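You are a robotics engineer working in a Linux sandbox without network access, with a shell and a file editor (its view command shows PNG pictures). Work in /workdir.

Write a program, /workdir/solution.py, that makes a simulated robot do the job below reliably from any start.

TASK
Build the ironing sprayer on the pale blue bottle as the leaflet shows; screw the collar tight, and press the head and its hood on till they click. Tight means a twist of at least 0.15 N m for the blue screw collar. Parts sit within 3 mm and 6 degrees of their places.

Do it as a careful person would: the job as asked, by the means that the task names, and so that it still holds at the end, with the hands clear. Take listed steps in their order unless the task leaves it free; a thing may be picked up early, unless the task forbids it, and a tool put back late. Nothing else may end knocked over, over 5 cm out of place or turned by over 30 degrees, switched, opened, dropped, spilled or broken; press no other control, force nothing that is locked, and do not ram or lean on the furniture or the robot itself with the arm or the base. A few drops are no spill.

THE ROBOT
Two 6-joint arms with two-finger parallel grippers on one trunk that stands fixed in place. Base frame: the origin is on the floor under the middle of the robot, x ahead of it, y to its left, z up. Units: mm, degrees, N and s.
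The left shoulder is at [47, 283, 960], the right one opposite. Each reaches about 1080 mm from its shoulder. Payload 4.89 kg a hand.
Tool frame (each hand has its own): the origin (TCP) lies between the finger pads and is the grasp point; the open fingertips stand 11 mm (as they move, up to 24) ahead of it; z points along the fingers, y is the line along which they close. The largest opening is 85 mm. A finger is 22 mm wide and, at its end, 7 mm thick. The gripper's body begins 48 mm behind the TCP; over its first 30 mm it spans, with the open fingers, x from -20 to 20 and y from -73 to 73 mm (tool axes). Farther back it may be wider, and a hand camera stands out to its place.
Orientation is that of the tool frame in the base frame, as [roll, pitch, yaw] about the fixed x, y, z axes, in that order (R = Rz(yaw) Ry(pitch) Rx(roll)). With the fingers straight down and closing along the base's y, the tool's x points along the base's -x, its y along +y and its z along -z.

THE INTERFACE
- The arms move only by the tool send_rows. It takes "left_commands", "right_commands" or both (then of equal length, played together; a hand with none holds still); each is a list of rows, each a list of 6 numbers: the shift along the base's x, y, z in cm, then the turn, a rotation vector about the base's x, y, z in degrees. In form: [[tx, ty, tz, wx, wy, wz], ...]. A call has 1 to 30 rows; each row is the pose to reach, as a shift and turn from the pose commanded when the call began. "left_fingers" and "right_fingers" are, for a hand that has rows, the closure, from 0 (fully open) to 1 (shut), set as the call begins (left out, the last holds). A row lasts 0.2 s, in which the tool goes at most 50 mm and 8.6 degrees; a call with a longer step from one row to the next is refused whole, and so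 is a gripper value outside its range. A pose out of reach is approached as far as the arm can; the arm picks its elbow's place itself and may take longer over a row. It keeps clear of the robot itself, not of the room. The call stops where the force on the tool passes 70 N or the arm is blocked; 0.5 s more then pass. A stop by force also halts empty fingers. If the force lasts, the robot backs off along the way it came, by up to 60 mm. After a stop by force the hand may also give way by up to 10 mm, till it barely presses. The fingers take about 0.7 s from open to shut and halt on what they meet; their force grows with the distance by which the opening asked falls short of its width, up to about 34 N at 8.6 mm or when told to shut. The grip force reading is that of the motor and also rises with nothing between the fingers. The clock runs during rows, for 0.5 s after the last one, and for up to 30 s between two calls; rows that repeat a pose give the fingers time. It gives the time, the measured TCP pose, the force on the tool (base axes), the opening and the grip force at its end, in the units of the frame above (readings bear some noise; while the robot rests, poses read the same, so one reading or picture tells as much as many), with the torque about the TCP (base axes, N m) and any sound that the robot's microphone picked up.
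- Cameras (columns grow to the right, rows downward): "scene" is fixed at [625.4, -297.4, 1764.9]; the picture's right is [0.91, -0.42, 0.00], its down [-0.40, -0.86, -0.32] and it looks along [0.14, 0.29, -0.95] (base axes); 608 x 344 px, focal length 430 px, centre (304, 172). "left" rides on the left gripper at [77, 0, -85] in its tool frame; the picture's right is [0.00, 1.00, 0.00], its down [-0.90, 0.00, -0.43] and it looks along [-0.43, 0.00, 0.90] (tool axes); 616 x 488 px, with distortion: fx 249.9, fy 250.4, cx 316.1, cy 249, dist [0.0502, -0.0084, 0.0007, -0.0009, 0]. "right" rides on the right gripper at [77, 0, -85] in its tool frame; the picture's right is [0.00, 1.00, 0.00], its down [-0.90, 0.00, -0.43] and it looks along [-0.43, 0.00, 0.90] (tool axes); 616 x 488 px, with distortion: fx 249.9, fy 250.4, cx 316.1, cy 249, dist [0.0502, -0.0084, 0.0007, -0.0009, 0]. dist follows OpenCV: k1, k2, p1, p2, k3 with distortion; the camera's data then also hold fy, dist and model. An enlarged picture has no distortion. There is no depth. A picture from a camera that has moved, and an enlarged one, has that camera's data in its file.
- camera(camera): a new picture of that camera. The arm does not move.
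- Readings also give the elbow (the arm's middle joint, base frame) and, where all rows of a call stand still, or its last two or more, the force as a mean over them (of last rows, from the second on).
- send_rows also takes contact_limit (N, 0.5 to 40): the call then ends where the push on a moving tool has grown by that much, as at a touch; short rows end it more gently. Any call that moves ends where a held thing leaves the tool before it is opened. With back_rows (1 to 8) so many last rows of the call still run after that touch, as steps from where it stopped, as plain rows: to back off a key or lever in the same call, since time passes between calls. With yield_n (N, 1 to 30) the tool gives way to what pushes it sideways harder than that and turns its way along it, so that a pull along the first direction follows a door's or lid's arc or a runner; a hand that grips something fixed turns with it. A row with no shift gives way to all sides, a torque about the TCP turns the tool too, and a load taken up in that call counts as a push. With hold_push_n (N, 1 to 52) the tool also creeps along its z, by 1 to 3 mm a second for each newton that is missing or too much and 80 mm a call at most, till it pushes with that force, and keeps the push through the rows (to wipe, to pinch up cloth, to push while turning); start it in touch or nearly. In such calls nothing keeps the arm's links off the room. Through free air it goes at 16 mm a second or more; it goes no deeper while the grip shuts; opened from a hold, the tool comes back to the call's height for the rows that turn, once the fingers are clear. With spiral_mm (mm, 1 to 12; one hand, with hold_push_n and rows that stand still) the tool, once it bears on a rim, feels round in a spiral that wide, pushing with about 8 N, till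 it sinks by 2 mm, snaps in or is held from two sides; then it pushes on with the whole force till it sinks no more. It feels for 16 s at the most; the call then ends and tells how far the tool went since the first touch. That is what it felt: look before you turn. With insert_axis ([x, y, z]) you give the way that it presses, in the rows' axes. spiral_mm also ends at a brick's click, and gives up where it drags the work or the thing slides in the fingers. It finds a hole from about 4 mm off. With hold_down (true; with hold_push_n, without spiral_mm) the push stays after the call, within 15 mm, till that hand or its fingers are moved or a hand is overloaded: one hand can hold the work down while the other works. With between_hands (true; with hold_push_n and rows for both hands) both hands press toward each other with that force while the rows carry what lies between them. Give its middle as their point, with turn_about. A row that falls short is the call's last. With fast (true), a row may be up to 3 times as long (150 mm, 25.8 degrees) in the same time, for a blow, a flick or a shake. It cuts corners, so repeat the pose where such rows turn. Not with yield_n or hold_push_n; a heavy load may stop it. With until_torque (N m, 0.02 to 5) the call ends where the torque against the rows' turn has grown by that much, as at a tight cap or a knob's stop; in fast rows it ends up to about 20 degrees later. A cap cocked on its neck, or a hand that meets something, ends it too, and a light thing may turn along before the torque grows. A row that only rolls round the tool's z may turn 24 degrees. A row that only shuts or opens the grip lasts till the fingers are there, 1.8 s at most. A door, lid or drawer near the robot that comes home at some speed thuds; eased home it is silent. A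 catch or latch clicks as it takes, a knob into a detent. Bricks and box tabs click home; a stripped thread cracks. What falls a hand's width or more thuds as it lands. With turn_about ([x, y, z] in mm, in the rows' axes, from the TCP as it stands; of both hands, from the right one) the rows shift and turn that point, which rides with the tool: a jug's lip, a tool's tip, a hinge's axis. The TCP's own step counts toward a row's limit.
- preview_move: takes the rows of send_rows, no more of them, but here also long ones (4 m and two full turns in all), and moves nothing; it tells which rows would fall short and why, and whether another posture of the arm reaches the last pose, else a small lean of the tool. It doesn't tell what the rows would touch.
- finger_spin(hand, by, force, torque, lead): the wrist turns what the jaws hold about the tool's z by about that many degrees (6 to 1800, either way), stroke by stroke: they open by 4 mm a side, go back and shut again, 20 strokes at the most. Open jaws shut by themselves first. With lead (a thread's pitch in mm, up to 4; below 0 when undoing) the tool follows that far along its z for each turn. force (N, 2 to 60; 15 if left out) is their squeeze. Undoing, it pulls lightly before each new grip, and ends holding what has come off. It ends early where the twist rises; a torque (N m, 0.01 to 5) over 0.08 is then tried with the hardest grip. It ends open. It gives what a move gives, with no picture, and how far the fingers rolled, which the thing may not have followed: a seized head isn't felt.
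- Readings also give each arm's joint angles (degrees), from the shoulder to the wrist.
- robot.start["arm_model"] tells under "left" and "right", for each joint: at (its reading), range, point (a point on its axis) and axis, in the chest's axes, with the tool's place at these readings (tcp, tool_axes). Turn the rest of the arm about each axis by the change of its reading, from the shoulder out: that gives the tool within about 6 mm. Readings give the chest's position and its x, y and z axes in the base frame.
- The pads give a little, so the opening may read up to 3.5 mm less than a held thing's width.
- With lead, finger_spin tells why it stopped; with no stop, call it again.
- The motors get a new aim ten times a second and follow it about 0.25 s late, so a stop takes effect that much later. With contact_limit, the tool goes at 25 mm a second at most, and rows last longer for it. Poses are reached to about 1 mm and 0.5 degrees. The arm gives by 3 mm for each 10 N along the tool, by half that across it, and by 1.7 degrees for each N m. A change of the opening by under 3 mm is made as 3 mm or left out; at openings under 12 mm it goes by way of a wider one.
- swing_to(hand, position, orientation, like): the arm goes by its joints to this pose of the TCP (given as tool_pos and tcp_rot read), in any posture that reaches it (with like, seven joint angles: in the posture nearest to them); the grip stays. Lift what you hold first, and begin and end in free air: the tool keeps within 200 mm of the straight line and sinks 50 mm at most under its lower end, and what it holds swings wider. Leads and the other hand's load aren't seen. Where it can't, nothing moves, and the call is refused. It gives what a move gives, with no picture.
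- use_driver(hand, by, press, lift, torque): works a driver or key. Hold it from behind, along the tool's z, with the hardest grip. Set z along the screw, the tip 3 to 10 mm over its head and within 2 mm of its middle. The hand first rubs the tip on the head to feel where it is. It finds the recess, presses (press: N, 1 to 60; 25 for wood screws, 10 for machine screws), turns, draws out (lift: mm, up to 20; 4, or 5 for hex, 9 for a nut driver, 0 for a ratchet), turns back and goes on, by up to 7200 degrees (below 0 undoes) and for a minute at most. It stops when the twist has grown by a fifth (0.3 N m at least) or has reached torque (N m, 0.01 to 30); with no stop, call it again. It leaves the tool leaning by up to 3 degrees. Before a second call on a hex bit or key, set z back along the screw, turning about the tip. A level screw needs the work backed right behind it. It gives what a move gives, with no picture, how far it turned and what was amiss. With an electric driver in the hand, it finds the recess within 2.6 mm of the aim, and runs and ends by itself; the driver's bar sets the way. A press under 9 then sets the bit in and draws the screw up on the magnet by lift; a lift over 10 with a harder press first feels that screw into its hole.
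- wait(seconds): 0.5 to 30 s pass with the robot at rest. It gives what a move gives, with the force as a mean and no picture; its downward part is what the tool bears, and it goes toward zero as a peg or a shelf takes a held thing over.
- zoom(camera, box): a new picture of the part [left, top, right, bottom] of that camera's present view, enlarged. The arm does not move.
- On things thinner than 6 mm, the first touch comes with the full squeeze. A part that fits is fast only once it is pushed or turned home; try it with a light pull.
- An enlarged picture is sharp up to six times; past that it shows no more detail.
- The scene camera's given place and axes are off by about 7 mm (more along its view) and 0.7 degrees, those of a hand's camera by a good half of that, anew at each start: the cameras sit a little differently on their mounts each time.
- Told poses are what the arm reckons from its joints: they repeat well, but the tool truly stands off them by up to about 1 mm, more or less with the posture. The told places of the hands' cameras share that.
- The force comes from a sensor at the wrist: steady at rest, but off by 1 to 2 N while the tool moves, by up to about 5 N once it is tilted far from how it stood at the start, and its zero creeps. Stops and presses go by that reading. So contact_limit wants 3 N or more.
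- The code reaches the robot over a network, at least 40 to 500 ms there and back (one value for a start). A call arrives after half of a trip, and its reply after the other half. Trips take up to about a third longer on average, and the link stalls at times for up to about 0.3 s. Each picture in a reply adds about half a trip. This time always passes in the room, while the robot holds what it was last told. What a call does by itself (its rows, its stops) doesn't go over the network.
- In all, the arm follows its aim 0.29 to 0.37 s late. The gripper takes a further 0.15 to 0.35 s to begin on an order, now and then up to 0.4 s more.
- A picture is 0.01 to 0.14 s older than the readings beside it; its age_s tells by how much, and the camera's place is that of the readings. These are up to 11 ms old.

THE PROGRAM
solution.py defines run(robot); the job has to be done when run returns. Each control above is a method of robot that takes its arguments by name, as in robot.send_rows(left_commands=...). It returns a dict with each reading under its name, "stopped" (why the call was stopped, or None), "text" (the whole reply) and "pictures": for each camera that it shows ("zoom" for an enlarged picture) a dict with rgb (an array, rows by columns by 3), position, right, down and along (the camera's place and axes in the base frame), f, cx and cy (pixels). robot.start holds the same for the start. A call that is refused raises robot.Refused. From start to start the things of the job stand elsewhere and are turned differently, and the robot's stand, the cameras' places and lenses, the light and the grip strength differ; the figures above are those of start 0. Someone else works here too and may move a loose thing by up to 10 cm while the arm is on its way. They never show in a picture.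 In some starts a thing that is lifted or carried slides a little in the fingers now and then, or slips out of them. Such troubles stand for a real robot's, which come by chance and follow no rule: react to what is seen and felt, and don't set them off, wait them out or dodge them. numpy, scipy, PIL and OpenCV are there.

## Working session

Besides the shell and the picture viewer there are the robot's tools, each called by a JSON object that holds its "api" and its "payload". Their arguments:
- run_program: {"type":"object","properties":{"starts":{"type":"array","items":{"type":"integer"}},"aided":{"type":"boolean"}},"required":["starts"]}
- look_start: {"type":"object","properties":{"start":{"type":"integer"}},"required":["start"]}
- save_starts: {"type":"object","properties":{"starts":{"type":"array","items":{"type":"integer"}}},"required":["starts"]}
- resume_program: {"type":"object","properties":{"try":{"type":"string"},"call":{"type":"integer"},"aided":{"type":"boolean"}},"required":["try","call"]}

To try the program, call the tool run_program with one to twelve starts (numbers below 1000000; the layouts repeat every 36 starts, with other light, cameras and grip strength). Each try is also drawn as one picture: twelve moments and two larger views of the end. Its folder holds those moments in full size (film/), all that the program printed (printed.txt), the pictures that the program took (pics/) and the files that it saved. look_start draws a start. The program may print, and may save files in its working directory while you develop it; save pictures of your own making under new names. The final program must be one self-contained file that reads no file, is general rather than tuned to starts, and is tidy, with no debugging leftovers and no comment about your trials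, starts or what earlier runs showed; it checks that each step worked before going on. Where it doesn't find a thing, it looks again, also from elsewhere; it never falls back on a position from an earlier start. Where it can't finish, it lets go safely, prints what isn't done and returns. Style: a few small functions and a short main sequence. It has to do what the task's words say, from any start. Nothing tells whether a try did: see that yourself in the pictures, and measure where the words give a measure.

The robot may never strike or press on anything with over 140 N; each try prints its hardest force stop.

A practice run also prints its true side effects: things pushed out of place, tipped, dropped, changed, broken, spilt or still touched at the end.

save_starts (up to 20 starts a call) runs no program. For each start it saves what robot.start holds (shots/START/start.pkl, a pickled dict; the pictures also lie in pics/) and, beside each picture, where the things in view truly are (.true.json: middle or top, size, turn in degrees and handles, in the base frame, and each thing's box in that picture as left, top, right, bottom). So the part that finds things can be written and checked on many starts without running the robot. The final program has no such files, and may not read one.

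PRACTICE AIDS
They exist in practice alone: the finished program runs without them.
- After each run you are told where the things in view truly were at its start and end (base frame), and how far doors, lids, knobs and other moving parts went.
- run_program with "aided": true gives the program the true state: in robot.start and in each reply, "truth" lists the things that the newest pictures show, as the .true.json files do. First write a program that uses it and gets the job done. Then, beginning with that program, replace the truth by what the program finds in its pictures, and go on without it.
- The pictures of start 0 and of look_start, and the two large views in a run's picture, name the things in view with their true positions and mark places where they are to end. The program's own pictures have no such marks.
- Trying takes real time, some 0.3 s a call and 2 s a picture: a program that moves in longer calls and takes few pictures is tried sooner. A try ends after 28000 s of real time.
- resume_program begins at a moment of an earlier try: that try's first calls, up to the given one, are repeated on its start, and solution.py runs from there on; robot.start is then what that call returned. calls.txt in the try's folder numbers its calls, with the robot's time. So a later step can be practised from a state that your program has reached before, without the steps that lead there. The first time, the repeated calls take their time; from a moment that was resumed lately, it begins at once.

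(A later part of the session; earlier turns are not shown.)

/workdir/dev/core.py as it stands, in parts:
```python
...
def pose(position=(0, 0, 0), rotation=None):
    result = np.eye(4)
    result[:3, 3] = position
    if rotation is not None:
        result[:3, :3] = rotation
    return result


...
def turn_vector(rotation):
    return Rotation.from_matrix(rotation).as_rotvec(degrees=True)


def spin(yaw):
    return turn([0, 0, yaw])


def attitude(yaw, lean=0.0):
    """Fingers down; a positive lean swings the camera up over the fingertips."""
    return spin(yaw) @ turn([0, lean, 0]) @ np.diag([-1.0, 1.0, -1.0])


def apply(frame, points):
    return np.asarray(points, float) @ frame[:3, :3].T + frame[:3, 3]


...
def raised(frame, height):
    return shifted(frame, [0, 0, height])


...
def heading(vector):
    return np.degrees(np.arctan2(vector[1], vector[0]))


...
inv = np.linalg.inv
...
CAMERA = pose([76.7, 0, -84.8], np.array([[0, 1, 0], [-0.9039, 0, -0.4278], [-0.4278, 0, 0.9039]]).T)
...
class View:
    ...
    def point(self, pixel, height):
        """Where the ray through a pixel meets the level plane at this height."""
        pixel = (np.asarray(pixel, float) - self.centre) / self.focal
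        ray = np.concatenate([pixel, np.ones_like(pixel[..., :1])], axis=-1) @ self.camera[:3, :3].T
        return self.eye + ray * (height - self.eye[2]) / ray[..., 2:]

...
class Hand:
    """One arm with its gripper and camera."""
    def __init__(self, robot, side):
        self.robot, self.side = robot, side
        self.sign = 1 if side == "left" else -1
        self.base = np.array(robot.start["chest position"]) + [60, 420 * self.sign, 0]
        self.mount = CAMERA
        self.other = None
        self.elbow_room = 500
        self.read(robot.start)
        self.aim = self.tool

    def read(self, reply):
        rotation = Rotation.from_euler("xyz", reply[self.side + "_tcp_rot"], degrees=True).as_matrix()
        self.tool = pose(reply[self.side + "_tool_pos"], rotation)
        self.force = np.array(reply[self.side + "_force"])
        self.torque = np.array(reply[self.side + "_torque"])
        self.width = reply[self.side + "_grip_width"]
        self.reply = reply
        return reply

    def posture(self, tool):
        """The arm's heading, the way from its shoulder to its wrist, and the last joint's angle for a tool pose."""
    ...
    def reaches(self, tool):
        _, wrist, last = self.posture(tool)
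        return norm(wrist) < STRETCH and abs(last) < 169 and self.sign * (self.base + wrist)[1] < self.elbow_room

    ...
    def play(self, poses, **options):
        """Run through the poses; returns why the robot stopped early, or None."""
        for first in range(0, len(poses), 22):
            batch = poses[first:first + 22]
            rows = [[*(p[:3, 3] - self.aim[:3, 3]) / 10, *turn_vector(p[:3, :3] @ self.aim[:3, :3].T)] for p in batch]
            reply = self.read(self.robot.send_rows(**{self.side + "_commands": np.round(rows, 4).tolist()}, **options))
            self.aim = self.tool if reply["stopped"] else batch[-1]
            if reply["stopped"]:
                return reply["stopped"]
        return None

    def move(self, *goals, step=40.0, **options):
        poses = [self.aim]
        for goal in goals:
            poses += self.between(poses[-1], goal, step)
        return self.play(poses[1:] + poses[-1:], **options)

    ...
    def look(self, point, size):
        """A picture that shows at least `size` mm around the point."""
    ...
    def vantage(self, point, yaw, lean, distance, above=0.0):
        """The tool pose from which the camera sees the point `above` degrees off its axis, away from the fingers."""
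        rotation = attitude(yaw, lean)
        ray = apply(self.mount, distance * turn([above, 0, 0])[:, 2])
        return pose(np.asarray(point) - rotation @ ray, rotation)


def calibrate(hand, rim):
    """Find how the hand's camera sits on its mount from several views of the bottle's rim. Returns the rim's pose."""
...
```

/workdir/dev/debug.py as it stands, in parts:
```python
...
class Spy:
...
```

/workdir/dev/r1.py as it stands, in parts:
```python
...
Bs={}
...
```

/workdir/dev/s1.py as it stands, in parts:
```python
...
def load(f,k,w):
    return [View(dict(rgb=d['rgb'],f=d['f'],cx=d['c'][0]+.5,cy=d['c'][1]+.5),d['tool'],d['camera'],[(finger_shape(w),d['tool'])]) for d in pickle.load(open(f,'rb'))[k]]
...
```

```bash
cd /workdir && sed -n '/^def run/,$p' runs/021_start5/solution.py; cut -c1-150 runs/021_start5/printed.txt | head -90; ls runs/021_start5
```

```text
def run(robot):
    robot=Spy(robot); setup(robot)
    h=R; rim=rims['right']; o=L; dz=rim[2,3]-886.5
    tru(o,'spray head','nozzle')
    head=pose([786.2,0.8,rims['left'][2,3]+25.5],spin(41.5))
    # left: closed fingers, level, from the side, behind the head's back
    o.open_to(0)
    Rm=attitude(-90,-80)
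    back=lambda d,s=0: head@pose(np.array([-21-7.5-d,-8+s,18])-Rm@[0,0,24.5],Rm)
    print(o.reaches(back(0)),o.posture(back(0)))
    o.move(back(6,60),back(6,20),step=20); o.move(back(3),step=5); F1=o.force
    o.settle(back(0)); print(o.force-F1)
    snap(o,apply(head,[10,0,18]),45,'b0')
    ax=head[:3,:3]@turn([0,4,0])[:,0]; start=h.aim; F0=h.force
    for d in np.arange(2,26,2):
        st=h.move(shifted(start,-d*ax),step=2)
        print(d,(h.tool[:3,3]-start[:3,3])@ax,head[:3,:3].T@(h.force-F0)); tru(o,'spray head','nozzle','bottle')
        snap(o,apply(head,[10,0,18]),45,f'b{d:02d}')
        if norm(h.force-F0)>20: break
    print(CALLS)
   T red spray nozzle [825.0, 35.0, 926.0] -138.0 5 [918.0, 935.0]
   T white spray head [795.0, 9.0, 926.0] -138.0 5 [909.0, 942.0]
True (np.float64(-11.643097542402362), array([ 542.22, -111.73,  -80.67]), np.float64(-7.416749764252841))
[-0.4 -0.8  0.2]
2 -2.1680570307052838 [ 0.32  0.52 -0.7 ]
   T red spray nozzle [823.0, 33.0, 926.0] -138.0 5 [918.0, 935.0]
   T white spray head [798.0, 10.0, 926.0] -140.0 7 [909.0, 943.0]
   T pale blue sprayer bottle [786.0, 1.0, 825.0] -89.0 1 [762.0, 888.0]
4 -4.7338804325755115 [ 0.82  0.48 -0.4 ]
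   T red spray nozzle [821.0, 31.0, 927.0] -138.0 5 [918.0, 935.0]
   T white spray head [797.0, 11.0, 926.0] -140.0 7 [909.0, 943.0]
   T pale blue sprayer bottle [786.0, 1.0, 825.0] -89.0 1 [762.0, 888.0]
6 -6.639171976595142 [ 0.34  0.23 -0.2 ]
   T red spray nozzle [820.0, 30.0, 927.0] -138.0 5 [918.0, 935.0]
   T white spray head [798.0, 10.0, 926.0] -140.0 7 [909.0, 943.0]
   T pale blue sprayer bottle [786.0, 1.0, 825.0] -89.0 1 [762.0, 888.0]
8 -7.458216712457078 [ 0.51 -0.18 -0.2 ]
   T red spray nozzle [819.0, 29.0, 927.0] -139.0 5 [918.0, 936.0]
   T white spray head [798.0, 10.0, 926.0] -140.0 7 [908.0, 943.0]
   T pale blue sprayer bottle [786.0, 1.0, 825.0] -89.0 1 [762.0, 888.0]
10 -9.669336424769405 [ 1.55  0.09 -0.1 ]
   T red spray nozzle [818.0, 28.0, 927.0] -139.0 5 [918.0, 936.0]
   T white spray head [798.0, 10.0, 926.0] -140.0 8 [908.0, 943.0]
   T pale blue sprayer bottle [786.0, 0.0, 825.0] -89.0 1 [762.0, 888.0]
12 -11.59719179985929 [3.03 0.26 0.2 ]
   T red spray nozzle [816.0, 26.0, 927.0] -139.0 4 [918.0, 936.0]
   T white spray head [797.0, 10.0, 926.0] -140.0 7 [908.0, 943.0]
   T pale blue sprayer bottle [786.0, 0.0, 825.0] -89.0 0 [762.0, 887.0]
14 -12.951542853129949 [ 5.53 -0.09  0.7 ]
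   T red spray nozzle [815.0, 26.0, 927.0] -139.0 4 [919.0, 936.0]
   T white spray head [797.0, 9.0, 926.0] -139.0 6 [909.0, 943.0]
   T pale blue sprayer bottle [786.0, 0.0, 825.0] -89.0 0 [762.0, 887.0]
16 -14.382197935932702 [ 8.41 -0.76  1.  ]
   T red spray nozzle [814.0, 25.0, 928.0] -139.0 4 [920.0, 937.0]
   T white spray head [796.0, 8.0, 926.0] -139.0 5 [910.0, 942.0]
   T pale blue sprayer bottle [785.0, 0.0, 825.0] -89.0 0 [762.0, 887.0]
18 -15.60271091244015 [10.68 -0.91  1.4 ]
   T red spray nozzle [814.0, 24.0, 929.0] -139.0 4 [920.0, 937.0]
   T white spray head [795.0, 8.0, 926.0] -139.0 4 [910.0, 942.0]
   T pale blue sprayer bottle [785.0, 0.0, 824.0] -89.0 0 [762.0, 887.0]
20 -16.51205696222749 [12.87 -0.7   1.3 ]
   T red spray nozzle [813.0, 23.0, 929.0] -139.0 4 [920.0, 938.0]
   T white spray head [794.0, 7.0, 926.0] -139.0 4 [911.0, 942.0]
   T pale blue sprayer bottle [785.0, 0.0, 825.0] -89.0 0 [762.0, 887.0]
22 -18.031422459653054 [16.23 -1.27  1.5 ]
   T red spray nozzle [812.0, 22.0, 929.0] -139.0 4 [921.0, 938.0]
   T white spray head [793.0, 6.0, 927.0] -139.0 4 [911.0, 942.0]
   T pale blue sprayer bottle [785.0, -1.0, 825.0] -89.0 1 [762.0, 888.0]
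24 -19.02409417599139 [18.34 -1.    1.9 ]
   T red spray nozzle [811.0, 22.0, 929.0] -139.0 4 [921.0, 938.0]
   T white spray head [793.0, 6.0, 927.0] -139.0 4 [911.0, 942.0]
   T pale blue sprayer bottle [784.0, -1.0, 825.0] -89.0 1 [762.0, 888.0]
[42]
b0.jpg
b02.jpg
b04.jpg
b06.jpg
b08.jpg
b10.jpg
b12.jpg
b14.jpg
b16.jpg
b18.jpg
b20.jpg
b22.jpg
b24.jpg
calls.txt
film
film.png
m.png
pics
printed.txt
solution.py
```

```bash
cd /workdir && cat > /tmp/c.py <<'E'
import sys; sys.path.insert(0,'dev'); sys.path.insert(0,'.')
from r1 import *
import json
from PIL import Image
np.set_printoptions(precision=2,suppress=True,linewidth=200)
B={s:b for b,ss in Bs.items() for s in ss}
for s in range(36):
    st=pickle.load(open(f'shots/{s}/start.pkl','rb')); out=f'{s:2d}'
    for c in ('left','right'):
        p=st['pictures'][c]; A=np.array([p['right'],p['down'],p['along']])
        def px(P):
            q=(np.array(P)-p['position'])@A.T; return np.array([p['cx'],p['cy']])+p['f']*q[...,:2]/q[...,2:]
        g=np.array([[B[s][0]+x,B[s][1]+y,762] for x in range(-190,100,20) for y in range(-420,420,20)])
        u=px(g).round().astype(int); ok=(u>=0).all(1)&(u[:,0]<616)&(u[:,1]<488)
        im=np.log(p['rgb']+20.)
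        col=im[u[ok,1],u[ok,0]]; col=col[col[:,1]-col[:,0]>.08]
        gr=col[:,1]-col[:,0]; gb=col[:,1]-col[:,2]
        allgr=im[...,1]-im[...,0]
        out+=f' | {np.exp(np.median(col,0))-20} gr {np.percentile(gr,[5,50])} gb {np.percentile(gb,[5,50])} floor gr {np.percentile(allgr[:120],[50,98])}'
    print(out)
E
python /tmp/c.py
```

```text
 0 | [ 80. 104.  92.] gr [0.19 0.22] gb [0.07 0.1 ] floor gr [-0.02  0.02] | [ 89. 109.  91.] gr [0.14 0.17] gb [-0.03  0.15] floor gr [-0.07 -0.03]
 1 | [ 90.  111.   96.5] gr [0.15 0.17] gb [-0.03  0.12] floor gr [-0.07 -0.03] | [53. 68. 60.] gr [0.15 0.19] gb [0.01 0.1 ] floor gr [-0.03  0.02]
 2 | [103. 131. 114.] gr [0.17 0.21] gb [0.1  0.13] floor gr [-0.03 -0.01] | [ 85. 112.  98.] gr [0.19 0.24] gb [0.06 0.11] floor gr [0.   0.03]
 3 | [ 81. 100.  88.] gr [0.14 0.17] gb [0.01 0.11] floor gr [-0.07 -0.03] | [68. 84. 75.] gr [0.14 0.17] gb [0.07 0.09] floor gr [-0.06 -0.03]
 4 | [ 94. 116. 103.] gr [0.14 0.17] gb [-0.02  0.1 ] floor gr [-0.07 -0.04] | [85. 99. 84.] gr [0.1  0.12] gb [0.11 0.14] floor gr [-0.12 -0.08]
 5 | [ 79. 101.  88.] gr [0.17 0.2 ] gb [-0.02  0.11] floor gr [-0.04  0.  ] | [70. 88. 76.] gr [0.16 0.18] gb [0.1  0.12] floor gr [-0.05 -0.02]
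 6 | [ 84. 101.  80.] gr [0.13 0.15] gb [0.08 0.19] floor gr [-0.08 -0.05] | [76. 93. 74.] gr [0.14 0.16] gb [0.16 0.18] floor gr [-0.07 -0.04]
 7 | [ 87. 107.  89.] gr [0.14 0.17] gb [0.12 0.15] floor gr [-0.08 -0.04] | [66. 81. 68.] gr [0.14 0.17] gb [-0.04  0.14] floor gr [-0.07 -0.05]
 8 | [ 82. 105.  90.] gr [0.18 0.21] gb [0.08 0.12] floor gr [-0.03 -0.  ] | [ 81. 107.  92.] gr [0.17 0.23] gb [0.04 0.12] floor gr [-0.01  0.02]
 9 | [103.  124.5 104. ] gr [0.14 0.17] gb [0.12 0.15] floor gr [-0.07 -0.04] | [ 98. 116.  97.] gr [0.12 0.14] gb [0.1  0.15] floor gr [-0.09 -0.06]
10 | [ 93. 113.  98.] gr [0.12 0.15] gb [0.08 0.12] floor gr [-0.09 -0.05] | [75. 91. 73.] gr [0.13 0.15] gb [-0.    0.17] floor gr [-0.08 -0.05]
11 | [76. 89. 73.] gr [0.11 0.13] gb [0.13 0.16] floor gr [-0.11 -0.07] | [ 81. 100.  82.] gr [0.15 0.18] gb [0.07 0.16] floor gr [-0.05 -0.03]
12 | [ 86. 108.  95.] gr [0.16 0.18] gb [0.08 0.1 ] floor gr [-0.06 -0.03] | [73. 92. 81.] gr [0.16 0.19] gb [0.08 0.11] floor gr [-0.05 -0.02]
13 | [109. 135. 113.] gr [0.16 0.18] gb [-0.01  0.15] floor gr [-0.06 -0.03] | [100. 122. 102.] gr [0.14 0.17] gb [0.13 0.15] floor gr [-0.06 -0.03]
14 | [106. 135. 118.] gr [0.17 0.2 ] gb [0.06 0.12] floor gr [-0.04 -0.01] | [104. 129. 108.] gr [0.15 0.18] gb [0.13 0.15] floor gr [-0.06 -0.03]
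15 | [ 97. 120. 103.] gr [0.14 0.18] gb [0.05 0.13] floor gr [-0.06 -0.03] | [ 88. 102.  85.] gr [0.1  0.12] gb [0.13 0.16] floor gr [-0.12 -0.08]
16 | [ 91. 112.  91.] gr [0.14 0.17] gb [0.11 0.17] floor gr [-0.07 -0.03] | [79. 96. 76.] gr [0.12 0.16] gb [0.15 0.19] floor gr [-0.07 -0.04]
17 | [ 96. 115. 102.] gr [0.12 0.16] gb [-0.    0.11] floor gr [-0.09 -0.04] | [77. 96. 87.] gr [0.15 0.18] gb [0.06 0.08] floor gr [-0.06 -0.03]
18 | [ 92. 109.  90.] gr [0.11 0.14] gb [0.13 0.16] floor gr [-0.1  -0.06] | [ 85. 101.  84.] gr [0.12 0.15] gb [0.13 0.15] floor gr [-0.09 -0.05]
19 | [ 97. 119.  99.] gr [0.15 0.18] gb [0.01 0.16] floor gr [-0.06 -0.03] | [78. 96. 79.] gr [0.15 0.17] gb [0.14 0.16] floor gr [-0.06 -0.03]
20 | [77. 95. 80.] gr [0.14 0.17] gb [0.03 0.14] floor gr [-0.07 -0.04] | [75. 91. 74.] gr [0.13 0.15] gb [0.   0.17] floor gr [-0.09 -0.06]
21 | [ 95. 118. 101.] gr [0.14 0.18] gb [0.08 0.13] floor gr [-0.06 -0.02] | [ 83. 102.  87.] gr [0.13 0.16] gb [0.1  0.13] floor gr [-0.07 -0.03]
22 | [ 93. 120. 104.] gr [0.17 0.2 ] gb [-0.04  0.12] floor gr [-0.04 -0.01] | [73. 92. 82.] gr [0.16 0.19] gb [-0.07  0.11] floor gr [-0.04 -0.01]
23 | [ 97. 125. 109.] gr [0.19 0.22] gb [0.08 0.13] floor gr [-0.03  0.  ] | [120. 147. 129.] gr [0.15 0.18] gb [-0.05  0.13] floor gr [-0.06 -0.04]
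24 | [124. 155. 133.] gr [0.16 0.19] gb [-0.01  0.13] floor gr [-0.05 -0.03] | [ 91. 115. 100.] gr [0.17 0.2 ] gb [0.09 0.11] floor gr [-0.03 -0.01]
25 | [ 79. 107.  96.] gr [0.2  0.24] gb [-0.03  0.09] floor gr [0.01 0.04] | [ 81. 100.  86.] gr [0.15 0.18] gb [0.09 0.13] floor gr [-0.06 -0.02]
26 | [107. 128. 108.] gr [0.12 0.15] gb [-0.02  0.15] floor gr [-0.08 -0.05] | [ 83. 101.  86.] gr [0.14 0.16] gb [-0.04  0.14] floor gr [-0.07 -0.04]
27 | [ 93. 114.  95.] gr [0.15 0.17] gb [0.14 0.16] floor gr [-0.06 -0.04] | [ 85. 105.  87.] gr [0.15 0.18] gb [0.02 0.16] floor gr [-0.05 -0.03]
28 | [ 85. 101.  87.] gr [0.12 0.14] gb [0.08 0.13] floor gr [-0.1  -0.07] | [78. 95. 82.] gr [0.13 0.15] gb [0.04 0.12] floor gr [-0.08 -0.05]
29 | [ 95. 110.  89.] gr [0.1  0.13] gb [0.04 0.18] floor gr [-0.11 -0.06] | [ 92. 106.  85.] gr [0.1  0.12] gb [0.17 0.19] floor gr [-0.11 -0.08]
30 | [76. 93. 78.] gr [0.14 0.16] gb [0.04 0.15] floor gr [-0.08 -0.04] | [61. 75. 63.] gr [0.13 0.16] gb [-0.01  0.14] floor gr [-0.08 -0.05]
31 | [102. 128. 110.] gr [0.15 0.19] gb [0.09 0.13] floor gr [-0.06 -0.02] | [67. 85. 75.] gr [0.16 0.19] gb [-0.08  0.1 ] floor gr [-0.05 -0.02]
32 | [106. 129. 108.] gr [0.14 0.17] gb [0.01 0.15] floor gr [-0.07 -0.05] | [77. 96. 81.] gr [0.14 0.18] gb [0.12 0.14] floor gr [-0.06 -0.02]
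33 | [81. 94. 78.] gr [0.1  0.12] gb [0.01 0.16] floor gr [-0.11  0.14] | [71. 88. 75.] gr [0.14 0.17] gb [0.1  0.13] floor gr [-0.06 -0.02]
34 | [ 84.5 104.   92. ] gr [0.14 0.17] gb [-0.03  0.11] floor gr [-0.07 -0.03] | [78. 98. 86.] gr [0.15 0.19] gb [0.08 0.11] floor gr [-0.05 -0.01]
35 | [ 96. 119. 103.] gr [0.15 0.18] gb [0.03 0.13] floor gr [-0.06 -0.03] | [ 81. 105.  91.] gr [0.17 0.21] gb [0.03 0.12] floor gr [-0.02  0.02]
```

```bash
cd /workdir && cp dev/core.py dev/core_v1.py && python - <<'E'
s=open('dev/core.py').read()
s=s.replace('''        self.mount = CAMERA
        self.other = None
        self.elbow_room = 500
        self.read(robot.start)
''','''        self.mount, self.bias = CAMERA, np.zeros(3)
        self.other = None
        self.elbow_room = 500
        self.read(robot.start)
''')
s=s.replace('''        self.tool = pose(reply[self.side + "_tool_pos"], rotation)''','''        self.tool = pose(reply[self.side + "_tool_pos"] + self.bias, rotation)''')
s=s.replace('''        self.reply = reply
        return reply
''','''        self.reply = reply
''')
s=s.replace('''            reply = self.read(self.robot.send_rows(**{self.side + "_commands": np.round(rows, 4).tolist()}, **options))
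''','''            reply = self.robot.send_rows(**{self.side + "_commands": np.round(rows, 4).tolist()}, **options)
            self.read(reply)
''')
open('dev/core.py','w').write(s)
E
cat > dev/e2.py <<'E'
TABLE = 762.0
def home(h): return pose([500,310*h.sign,1080],attitude(-50*h.sign,-20))
def mat_mask(view):
    red, green, blue = cv2.GaussianBlur(view.image, (0, 0), 1.5).transpose(2, 0, 1)
    mask = (2 * green - red - blue > 0.16) & (green - red > 0.03) & (green - blue > 0.03)
    count, labels, stats, _ = cv2.connectedComponentsWithStats(cv2.morphologyEx(mask.astype("u1"), cv2.MORPH_OPEN, np.ones((5, 5))))
    return np.isin(labels, 1 + np.flatnonzero(stats[1:, 4] > 0.1 * stats[1:, 4].max(initial=0)))
def find_board(hands):
    points=[]
    for hand in hands:
        spot=[800,60+220*hand.sign,TABLE]
        g=hand.vantage(spot,0,-5,520,15); print(g[:3,3],hand.reaches(g),hand.posture(g))
        hand.move(g)
        view=hand.look(spot,1000); Image.fromarray(view.rgb).save(f'all_{hand.side}.jpg'); keep(view,'all_'+hand.side)
        points.append(view.point(np.argwhere(mat_mask(view))[:,::-1],TABLE)[:,:2])
        print(cv2.minAreaRect(np.float32(points[-1])))
    middle,size,angle=cv2.minAreaRect(np.float32(np.vstack(points))); print(middle,size,angle)
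    return pose([*middle,TABLE],spin((angle+45)%90-45))@pose([45,0,0])
KEPT={}
def keep(v,name): KEPT[name]=dict(rgb=v.rgb,f=v.focal,c=v.centre,camera=v.camera,tool=v.tool)
def run(robot):
    robot=Spy(robot)
    L,R=Hand(robot,'left'),Hand(robot,'right'); L.other,R.other=R,L
    board=find_board((L,R)); print('board',board[:3,3],heading(board[:3,0]))
    L.move(home(L)); rims={}
    for h in (R,L):
        rims[h.side]=calibrate(h,raised(board,124.5)); print(h.side,rims[h.side][:3,3],(inv(CAMERA)@h.mount)[:3,3],turn_vector((inv(CAMERA)@h.mount)[:3,:3]))
        board[:3,3]=rims[h.side][:3,3]-[0,0,124.5]
        for k,y in enumerate((110,320)):
            spot=apply(board,[-60,y*h.sign,15])
            g=h.vantage(spot,0,-10,360,12); print(g[:3,3],h.reaches(g))
            h.move(raised(h.aim,30),g); v=h.look(spot,150); keep(v,f'{h.side}{k}'); Image.fromarray(v.rgb).save(f'{h.side}{k}.jpg',quality=92)
        h.move(home(h))
    pickle.dump((KEPT,board,rims),open('views.pkl','wb'))
    print(CALLS)
E
cat dev/core.py dev/debug.py dev/e2.py > solution.py
```

```text
(no output)
```

{"api": "run_program", "payload": {"starts": [12,8,22,1], "aided": true}}

```text
start 12: the program crashed; ended at 22 s after 12 calls; force stops 0; side effects: none; picture: runs/027_start12/film.png
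truly, at the start (base frame, mm): black neck seal middle [765.0, 260.0, 774.0], turned -90.0 degrees; white pump barrel middle [730.0, 200.0, 788.0], turned 1.0 degrees; long dip tube middle [765.0, 390.0, 802.0], turned -90.0 degrees; steel return spring middle [831.0, 212.0, 774.0], turned 132.0 degrees; green pump piston middle [787.0, 114.0, 785.0], turned -145.0 degrees; yellow guide bush middle [765.0, 40.0, 774.0], turned -90.0 degrees; blue trigger middle [875.0, 31.0, 806.0], turned -90.0 degrees; red spray nozzle middle [875.0, -55.0, 784.0], turned -90.0 degrees; blue screw collar middle [747.0, -9.0, 773.0], turned 159.0 degrees; white spray head middle [765.0, -109.0, 789.0], turned -90.0 degrees; blue head hood middle [836.0, -190.0, 773.0], turned -154.0 degrees
truly, at the end (base frame, mm): black neck seal middle [765.0, 260.0, 774.0], turned -90.0 degrees; white pump barrel middle [730.0, 200.0, 788.0], turned 1.0 degrees; long dip tube middle [765.0, 390.0, 802.0], turned -90.0 degrees; steel valve ball middle [870.0, 270.0, 782.0], turned -90.0 degrees; steel return spring middle [831.0, 212.0, 774.0], turned 132.0 degrees; green pump piston middle [787.0, 114.0, 785.0], turned -145.0 degrees; yellow guide bush middle [765.0, 40.0, 774.0], turned -90.0 degrees; blue trigger middle [875.0, 31.0, 806.0], turned -90.0 degrees; red spray nozzle middle [875.0, -55.0, 784.0], turned -90.0 degrees; blue screw collar middle [747.0, -9.0, 773.0], turned 159.0 degrees; white spray head middle [765.0, -109.0, 789.0], turned -90.0 degrees; blue head hood middle [836.0, -190.0, 773.0], turned -154.0 degrees; pale blue sprayer bottle middle [885.0, 150.0, 824.0], turned -90.0 degrees; sprayer work board middle [840.0, 150.0, 794.0], turned -90.0 degrees
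[ 746.34  280.   1185.72] True (np.float64(-0.5162773346185787), array([566.84,  -5.11, 458.19]), np.float64(0.5143128492253203))
((835.0364990234375, 147.75021362304688), (885.8801879882812, 324.4193115234375), 89.82913970947266)
[ 746.34 -160.   1185.72] True (np.float64(10.53381454904654), array([591.79, 110.04, 458.33]), np.float64(-10.494622393005516))
((844.279541015625, 127.04400634765625), (830.6752319335938, 326.94610595703125), 89.98455810546875)
(839.8244018554688, 148.04415893554688) (886.0040283203125, 335.8678283691406) 89.98455810546875
board [884.82 148.03 762.  ] -0.01544189453125
  [6 send_rows t=12.8] right hand out of reach, approached as far as the arm can: row 14 (row 14: joint 3 at its end (1 is at the shoulder); short by 32.0 mm and 5.0 degrees)
  fit001_NECK by calibrate: [884.13 155.53 887.99] d=[-0.7   7.5   1.49] up=[0. 0.] yaw=-0.0 score 0.98
  fit002_NECK by calibrate: [888.54 153.17 889.41] d=[3.71 5.14 2.91] up=[0. 0.] yaw=-0.0 score 0.99
  fit003_NECK by calibrate: [890.24 150.38 887.75] d=[5.42 2.35 1.25] up=[0. 0.] yaw=-0.0 score 1.00
Traceback (most recent call last):
  File "solution.py", line 544, in run
    rims[h.side]=calibrate(h,raised(board,124.5)); print(h.side,rims[h.side][:3,3],(inv(CAMERA)@h.mount)[:3,3],turn_vector((inv(CAMERA)@h.mount)[:3,:3]))
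                 ~~~~~~~~~^^^^^^^^^^^^^^^^^^^^^^^
  File "solution.py", line 436, in calibrate
    hand.move(hand.vantage(rim[:3, 3], toward + hand.sign * yaw, lean, distance, above))
    ~~~~~~~~~^^^^^^^^^^^^^^^^^^^^^^^^^^^^^^^^^^^^^^^^^^^^^^^^^^^^^^^^^^^^^^^^^^^^^^^^^^^
  File "solution.py", line 396, in move
    return self.play(poses[1:] + poses[-1:], **options)
           ~~~~~~~~~^^^^^^^^^^^^^^^^^^^^^^^^^^^^^^^^^^^
  File "solution.py", line 385, in play
    reply = self.robot.send_rows(**{self.side + "_commands": np.round(rows, 4).tolist()}, **options)
  File "solution.py", line 511, in g
    CALLS[0]+=1; r=f(**kw)
                   ~^^^^^^
Refused: row 13 steps farther than a row can; nothing moved

start 8: the program ran to its end; ended at 66 s after 39 calls; force stops 0; side effects: none; picture: runs/027_start8/film.png
truly, at the start (base frame, mm): black neck seal middle [815.0, 160.0, 774.0], turned -90.0 degrees; white pump barrel middle [737.0, 156.0, 788.0], turned 72.0 degrees; long dip tube middle [815.0, 290.0, 802.0], turned -90.0 degrees; steel return spring middle [884.0, 24.0, 774.0], turned -95.0 degrees; green pump piston middle [866.0, 126.0, 785.0], turned -57.0 degrees; yellow guide bush middle [815.0, -60.0, 774.0], turned -90.0 degrees; blue trigger middle [925.0, -69.0, 806.0], turned -90.0 degrees; red spray nozzle middle [925.0, -155.0, 784.0], turned -90.0 degrees; blue screw collar middle [846.0, -144.0, 773.0], turned 103.0 degrees; white spray head middle [815.0, -209.0, 789.0], turned -90.0 degrees; blue head hood middle [896.0, -297.0, 773.0], turned 32.0 degrees
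truly, at the end (base frame, mm): black neck seal middle [815.0, 160.0, 774.0], turned -90.0 degrees; white pump barrel middle [737.0, 156.0, 788.0], turned 72.0 degrees; long dip tube middle [815.0, 290.0, 802.0], turned -90.0 degrees; steel valve ball middle [920.0, 170.0, 782.0], turned -90.0 degrees; steel return spring middle [884.0, 24.0, 774.0], turned -95.0 degrees; green pump piston middle [866.0, 126.0, 785.0], turned -57.0 degrees; yellow guide bush middle [815.0, -60.0, 774.0], turned -90.0 degrees; blue trigger middle [925.0, -69.0, 806.0], turned -90.0 degrees; red spray nozzle middle [925.0, -155.0, 784.0], turned -90.0 degrees; blue screw collar middle [846.0, -144.0, 773.0], turned 103.0 degrees; white spray head middle [815.0, -209.0, 789.0], turned -90.0 degrees; blue head hood middle [896.0, -297.0, 773.0], turned 32.0 degrees
[ 746.34  280.   1185.72] True (np.float64(-0.5079094565595597), array([566.52,  -5.02, 458.09]), np.float64(0.5059768084103652))
((896.0039672851562, 50.94671630859375), (331.15191650390625, 891.572265625), 0.28693559765815735)
[ 746.34 -160.   1185.72] True (np.float64(10.546327419970774), array([591.53, 110.13, 458.23]), np.float64(-10.507090817814698))
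((888.3836669921875, 42.88916015625), (330.3226013183594, 894.2802734375), 0.10895432531833649)
(892.1097412109375, 46.680816650390625) (901.548095703125, 336.0504150390625) 89.98775482177734
board [937.11  46.67 762.  ] -0.01224517822265625
  [6 send_rows t=10.2] right hand out of reach, approached as far as the arm can: row 13 (row 13: joint 3 at its end (1 is at the shoulder); short by 25.0 mm and 5.0 degrees)
  fit001_NECK by calibrate: [938.81  45.51 889.74] d=[ 1.7  -1.16  3.24] up=[0. 0.] yaw=-0.0 score 0.98
  fit002_NECK by calibrate: [932.62  44.64 888.22] d=[-4.49 -2.03  1.72] up=[0. 0.] yaw=-0.0 score 0.98
  fit003_NECK by calibrate: [931.1   46.6  887.91] d=[-6.01 -0.07  1.41] up=[0. 0.] yaw=-0.0 score 0.98
  [12 send_rows t=20.6] right hand out of reach, approached as far as the arm can: row 13 (row 13: joint 3 at its end (1 is at the shoulder); short by 9.0 mm and 1.0 degrees)
  fit004_NECK by calibrate: [930.37  49.98 892.2 ] d=[-6.74  3.31  5.7 ] up=[0. 0.] yaw=-0.0 score 0.96
  fit005_NECK by calibrate: [931.58  51.08 891.72] d=[-5.53  4.41  5.22] up=[0. 0.] yaw=-0.0 score 0.93
  fit006_NECK by calibrate: [931.01  51.5  890.71] d=[-6.1   4.83  4.21] up=[0. 0.] yaw=-0.0 score 0.83
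right [935.07  50.07 886.36] [ 2.32 -1.02  5.78] [-0.17  0.48  0.39]
[ 819.24  -65.68 1042.1 ] True
[ 819.19 -275.68 1042.1 ] True
  fit007_NECK by calibrate: [934.11  48.27 891.14] d=[-0.96 -1.8   4.79] up=[0. 0.] yaw=-0.0 score 0.99
  fit008_NECK by calibrate: [935.04  48.67 891.1 ] d=[-0.03 -1.4   4.74] up=[0. 0.] yaw=-0.0 score 0.99
  fit009_NECK by calibrate: [937.    50.52 890.63] d=[1.94 0.45 4.27] up=[0. 0.] yaw=-0.0 score 1.00
  fit010_NECK by calibrate: [935.31  54.13 888.14] d=[0.24 4.07 1.79] up=[0. 0.] yaw=-0.0 score 0.98
  fit011_NECK by calibrate: [933.2   53.9  887.77] d=[-1.87  3.83  1.42] up=[0. 0.] yaw=-0.0 score 0.98
  fit012_NECK by calibrate: [932.77  53.19 887.37] d=[-2.3   3.12  1.01] up=[0. 0.] yaw=-0.0 score 0.84
left [935.04  50.04 887.28] [ 2.56 -4.02  1.12] [-0.02 -0.44  0.08]
[ 825.26  160.12 1041.34] True
[ 825.31  370.12 1041.34] True
[39]

start 22: the program ran to its end; ended at 76 s after 39 calls; force stops 0; side effects: none; picture: runs/027_start22/film.png
truly, at the start (base frame, mm): black neck seal middle [665.0, 260.0, 774.0], turned -90.0 degrees; white pump barrel middle [619.0, 191.0, 788.0], turned 112.0 degrees; long dip tube middle [665.0, 390.0, 802.0], turned -90.0 degrees; steel valve ball middle [770.0, 270.0, 782.0], turned -90.0 degrees; steel return spring middle [725.0, 81.0, 774.0], turned -97.0 degrees; green pump piston middle [811.0, 297.0, 785.0], turned -154.0 degrees; yellow guide bush middle [665.0, 40.0, 774.0], turned -90.0 degrees; blue trigger middle [775.0, 31.0, 806.0], turned -90.0 degrees; red spray nozzle middle [775.0, -55.0, 784.0], turned -90.0 degrees; blue screw collar middle [714.0, -14.0, 773.0], turned 22.0 degrees; white spray head middle [665.0, -109.0, 789.0], turned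 -90.0 degrees; blue head hood middle [724.0, -137.0, 773.0], turned -164.0 degrees; pale blue sprayer bottle middle [785.0, 150.0, 824.0], turned -90.0 degrees; sprayer work board middle [740.0, 150.0, 794.0], turned -90.0 degrees
truly, at the end (base frame, mm): black neck seal middle [665.0, 260.0, 774.0], turned -90.0 degrees; white pump barrel middle [619.0, 191.0, 788.0], turned 112.0 degrees; long dip tube middle [665.0, 390.0, 802.0], turned -90.0 degrees; steel valve ball middle [770.0, 270.0, 782.0], turned -90.0 degrees; steel return spring middle [725.0, 81.0, 774.0], turned -97.0 degrees; green pump piston middle [811.0, 297.0, 785.0], turned -154.0 degrees; yellow guide bush middle [665.0, 40.0, 774.0], turned -90.0 degrees; blue trigger middle [775.0, 31.0, 806.0], turned -90.0 degrees; red spray nozzle middle [775.0, -55.0, 784.0], turned -90.0 degrees; blue screw collar middle [714.0, -14.0, 773.0], turned 22.0 degrees; white spray head middle [665.0, -109.0, 789.0], turned -90.0 degrees; blue head hood middle [724.0, -137.0, 773.0], turned -164.0 degrees; pale blue sprayer bottle middle [785.0, 150.0, 824.0], turned -90.0 degrees; sprayer work board middle [740.0, 150.0, 794.0], turned -90.0 degrees
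[ 746.34  280.   1185.72] True (np.float64(-0.4990840448535785), array([566.8 ,  -4.94, 458.09]), np.float64(0.4971849749031246))
((743.0543212890625, 159.26318359375), (326.4344177246094, 880.62744140625), 0.016077982261776924)
[ 746.34 -160.   1185.72] True (np.float64(10.549871578141973), array([591.84, 110.22, 458.23]), np.float64(-10.510622388376236))
((740.071044921875, 88.2667236328125), (786.0548706054688, 334.3898620605469), 89.96649169921875)
(740.1056518554688, 147.42422485351562) (904.3699340820312, 334.3898620605469) 89.96649169921875
board [785.11 147.4  762.  ] -0.03350830078125
  fit001_NECK by calibrate: [790.57 143.44 895.1 ] d=[ 5.47 -3.96  8.6 ] up=[0. 0.] yaw=-0.0 score 0.91
  fit002_NECK by calibrate: [788.79 148.53 885.91] d=[ 3.68  1.13 -0.59] up=[0. 0.] yaw=-0.0 score 0.55
  fit003_NECK by calibrate: [777.59 145.7  894.83] d=[-7.51 -1.7   8.33] up=[0. 0.] yaw=-0.0 score 0.99
  fit004_NECK by calibrate: [780.01 146.01 897.37] d=[-5.1  -1.39 10.87] up=[0. 0.] yaw=-0.0 score 0.89
  fit005_NECK by calibrate: [780.17 147.56 882.36] d=[-4.93  0.16 -4.14] up=[0. 0.] yaw=-0.0 score 0.39
  fit006_NECK by calibrate: [777.77 147.82 879.91] d=[-7.33  0.42 -6.59] up=[0. 0.] yaw=-0.0 score 0.48
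right [784.95 150.24 886.78] [ 2.83 -2.01 11.39] [0.19 0.52 0.38]
[ 668.73   33.73 1048.58] True
[ 668.61 -176.27 1048.58] True
  fit007_NECK by calibrate: [789.58 146.23 886.08] d=[ 4.63 -4.01 -0.71] up=[0. 0.] yaw=-0.0 score 0.99
  fit008_NECK by calibrate: [790.46 150.83 887.17] d=[5.51 0.59 0.39] up=[0. 0.] yaw=-0.0 score 0.99
  fit009_NECK by calibrate: [787.9  154.88 885.16] d=[ 2.96  4.64 -1.62] up=[0. 0.] yaw=-0.0 score 0.99
  fit010_NECK by calibrate: [781.5  149.42 883.61] d=[-3.45 -0.82 -3.17] up=[0. 0.] yaw=-0.0 score 0.98
  fit011_NECK by calibrate: [783.   147.5  883.72] d=[-1.94 -2.74 -3.06] up=[0. 0.] yaw=-0.0 score 0.97
  fit012_NECK by calibrate: [782.8  145.91 883.89] d=[-2.15 -4.33 -2.89] up=[0. 0.] yaw=-0.0 score 0.88
left [785.67 149.26 887.13] [-1.27 -1.93 -4.03] [-0.21 -0.62  0.  ]
[ 676.13  264.38 1035.3 ] True
[ 676.26  474.38 1035.3 ] False
[39]

start 1: the program ran to its end; ended at 65 s after 39 calls; force stops 0; side effects: none; picture: runs/027_start1/film.png
truly, at the start (base frame, mm): black neck seal middle [665.0, 210.0, 774.0], turned -90.0 degrees; white pump barrel middle [720.0, -10.0, 788.0], turned -157.0 degrees; long dip tube middle [665.0, 340.0, 802.0], turned -90.0 degrees; steel return spring middle [721.0, 234.0, 774.0], turned 76.0 degrees; green pump piston middle [752.0, 153.0, 785.0], turned 179.0 degrees; yellow guide bush middle [665.0, -10.0, 774.0], turned -90.0 degrees; blue trigger middle [775.0, -19.0, 806.0], turned -90.0 degrees; red spray nozzle middle [775.0, -105.0, 784.0], turned -90.0 degrees; blue screw collar middle [758.0, -239.0, 773.0], turned 105.0 degrees; white spray head middle [665.0, -159.0, 789.0], turned -90.0 degrees; blue head hood middle [666.0, -88.0, 773.0], turned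 125.0 degrees; pale blue sprayer bottle middle [785.0, 100.0, 824.0], turned -90.0 degrees; sprayer work board middle [740.0, 100.0, 794.0], turned -90.0 degrees
truly, at the end (base frame, mm): black neck seal middle [665.0, 210.0, 774.0], turned -90.0 degrees; white pump barrel middle [720.0, -10.0, 788.0], turned -157.0 degrees; long dip tube middle [665.0, 340.0, 802.0], turned -90.0 degrees; steel valve ball middle [770.0, 220.0, 782.0], turned -90.0 degrees; steel return spring middle [721.0, 234.0, 774.0], turned 76.0 degrees; green pump piston middle [752.0, 153.0, 785.0], turned 179.0 degrees; yellow guide bush middle [665.0, -10.0, 774.0], turned -90.0 degrees; blue trigger middle [775.0, -19.0, 806.0], turned -90.0 degrees; red spray nozzle middle [775.0, -105.0, 784.0], turned -90.0 degrees; blue screw collar middle [758.0, -239.0, 773.0], turned 105.0 degrees; white spray head middle [665.0, -159.0, 789.0], turned -90.0 degrees; blue head hood middle [666.0, -88.0, 773.0], turned 125.0 degrees; pale blue sprayer bottle middle [785.0, 100.0, 824.0], turned -90.0 degrees
[ 746.34  280.   1185.72] True (np.float64(-0.5163548079106004), array([566.74,  -5.11, 458.09]), np.float64(0.5143900277556821))
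((740.6390380859375, 105.95816040039062), (878.9322509765625, 322.5711364746094), 89.9427490234375)
[ 746.34 -160.   1185.72] True (np.float64(10.535307771127513), array([591.7 , 110.04, 458.23]), np.float64(-10.496110310723248))
((747.3867797851562, 75.63986206054688), (829.17138671875, 331.74334716796875), 89.75759887695312)
(746.485107421875, 103.23471069335938) (884.7404174804688, 334.5696716308594) 89.86627197265625
board [791.48 103.13 762.  ] -0.13372802734375
  fit001_NECK by calibrate: [782.36  99.77 892.76] d=[-9.12 -3.36  6.26] up=[0. 0.] yaw=-0.1 score 0.89
  fit002_NECK by calibrate: [792.32 109.55 884.94] d=[ 0.83  6.42 -1.56] up=[0. 0.] yaw=-0.1 score 0.47
  fit003_NECK by calibrate: [786.95 103.02 892.7 ] d=[-4.53 -0.11  6.2 ] up=[0. 0.] yaw=-0.1 score 0.99
  fit004_NECK by calibrate: [789.05  95.16 888.16] d=[-2.43 -7.97  1.66] up=[0. 0.] yaw=-0.1 score 0.79
  fit005_NECK by calibrate: [784.95  94.39 888.86] d=[-6.53 -8.73  2.36] up=[0. 0.] yaw=-0.1 score 0.79
  fit006_NECK by calibrate: [785.11  93.55 887.82] d=[-6.38 -9.58  1.32] up=[0. 0.] yaw=-0.1 score 0.77
right [785.17  99.78 887.26] [-1.55 -3.43  2.01] [ 0.36 -0.37 -0.26]
[ 676.32   -5.89 1042.65] True
[ 675.83 -215.89 1042.65] True
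  fit007_NECK by calibrate: [790.07  98.67 883.45] d=[ 4.91 -1.12 -3.81] up=[0. 0.] yaw=-0.1 score 0.99
  fit008_NECK by calibrate: [789.65 103.28 884.08] d=[ 4.49  3.49 -3.18] up=[0. 0.] yaw=-0.1 score 1.00
  fit009_NECK by calibrate: [785.95 105.27 883.21] d=[ 0.79  5.49 -4.05] up=[0. 0.] yaw=-0.1 score 0.99
  fit010_NECK by calibrate: [781.02  97.06 883.37] d=[-4.15 -2.73 -3.89] up=[0. 0.] yaw=-0.1 score 0.98
  fit011_NECK by calibrate: [783.91  95.04 884.05] d=[-1.25 -4.74 -3.21] up=[0. 0.] yaw=-0.1 score 0.96
  fit012_NECK by calibrate: [783.98  94.92 884.04] d=[-1.18 -4.87 -3.22] up=[0. 0.] yaw=-0.1 score 0.83
left [785.35 100.1  887.43] [-4.51  2.59 -3.62] [ 0.11 -0.   -0.13]
[ 673.93  214.92 1034.14] True
[ 674.42  424.92 1034.14] False
[39]
```

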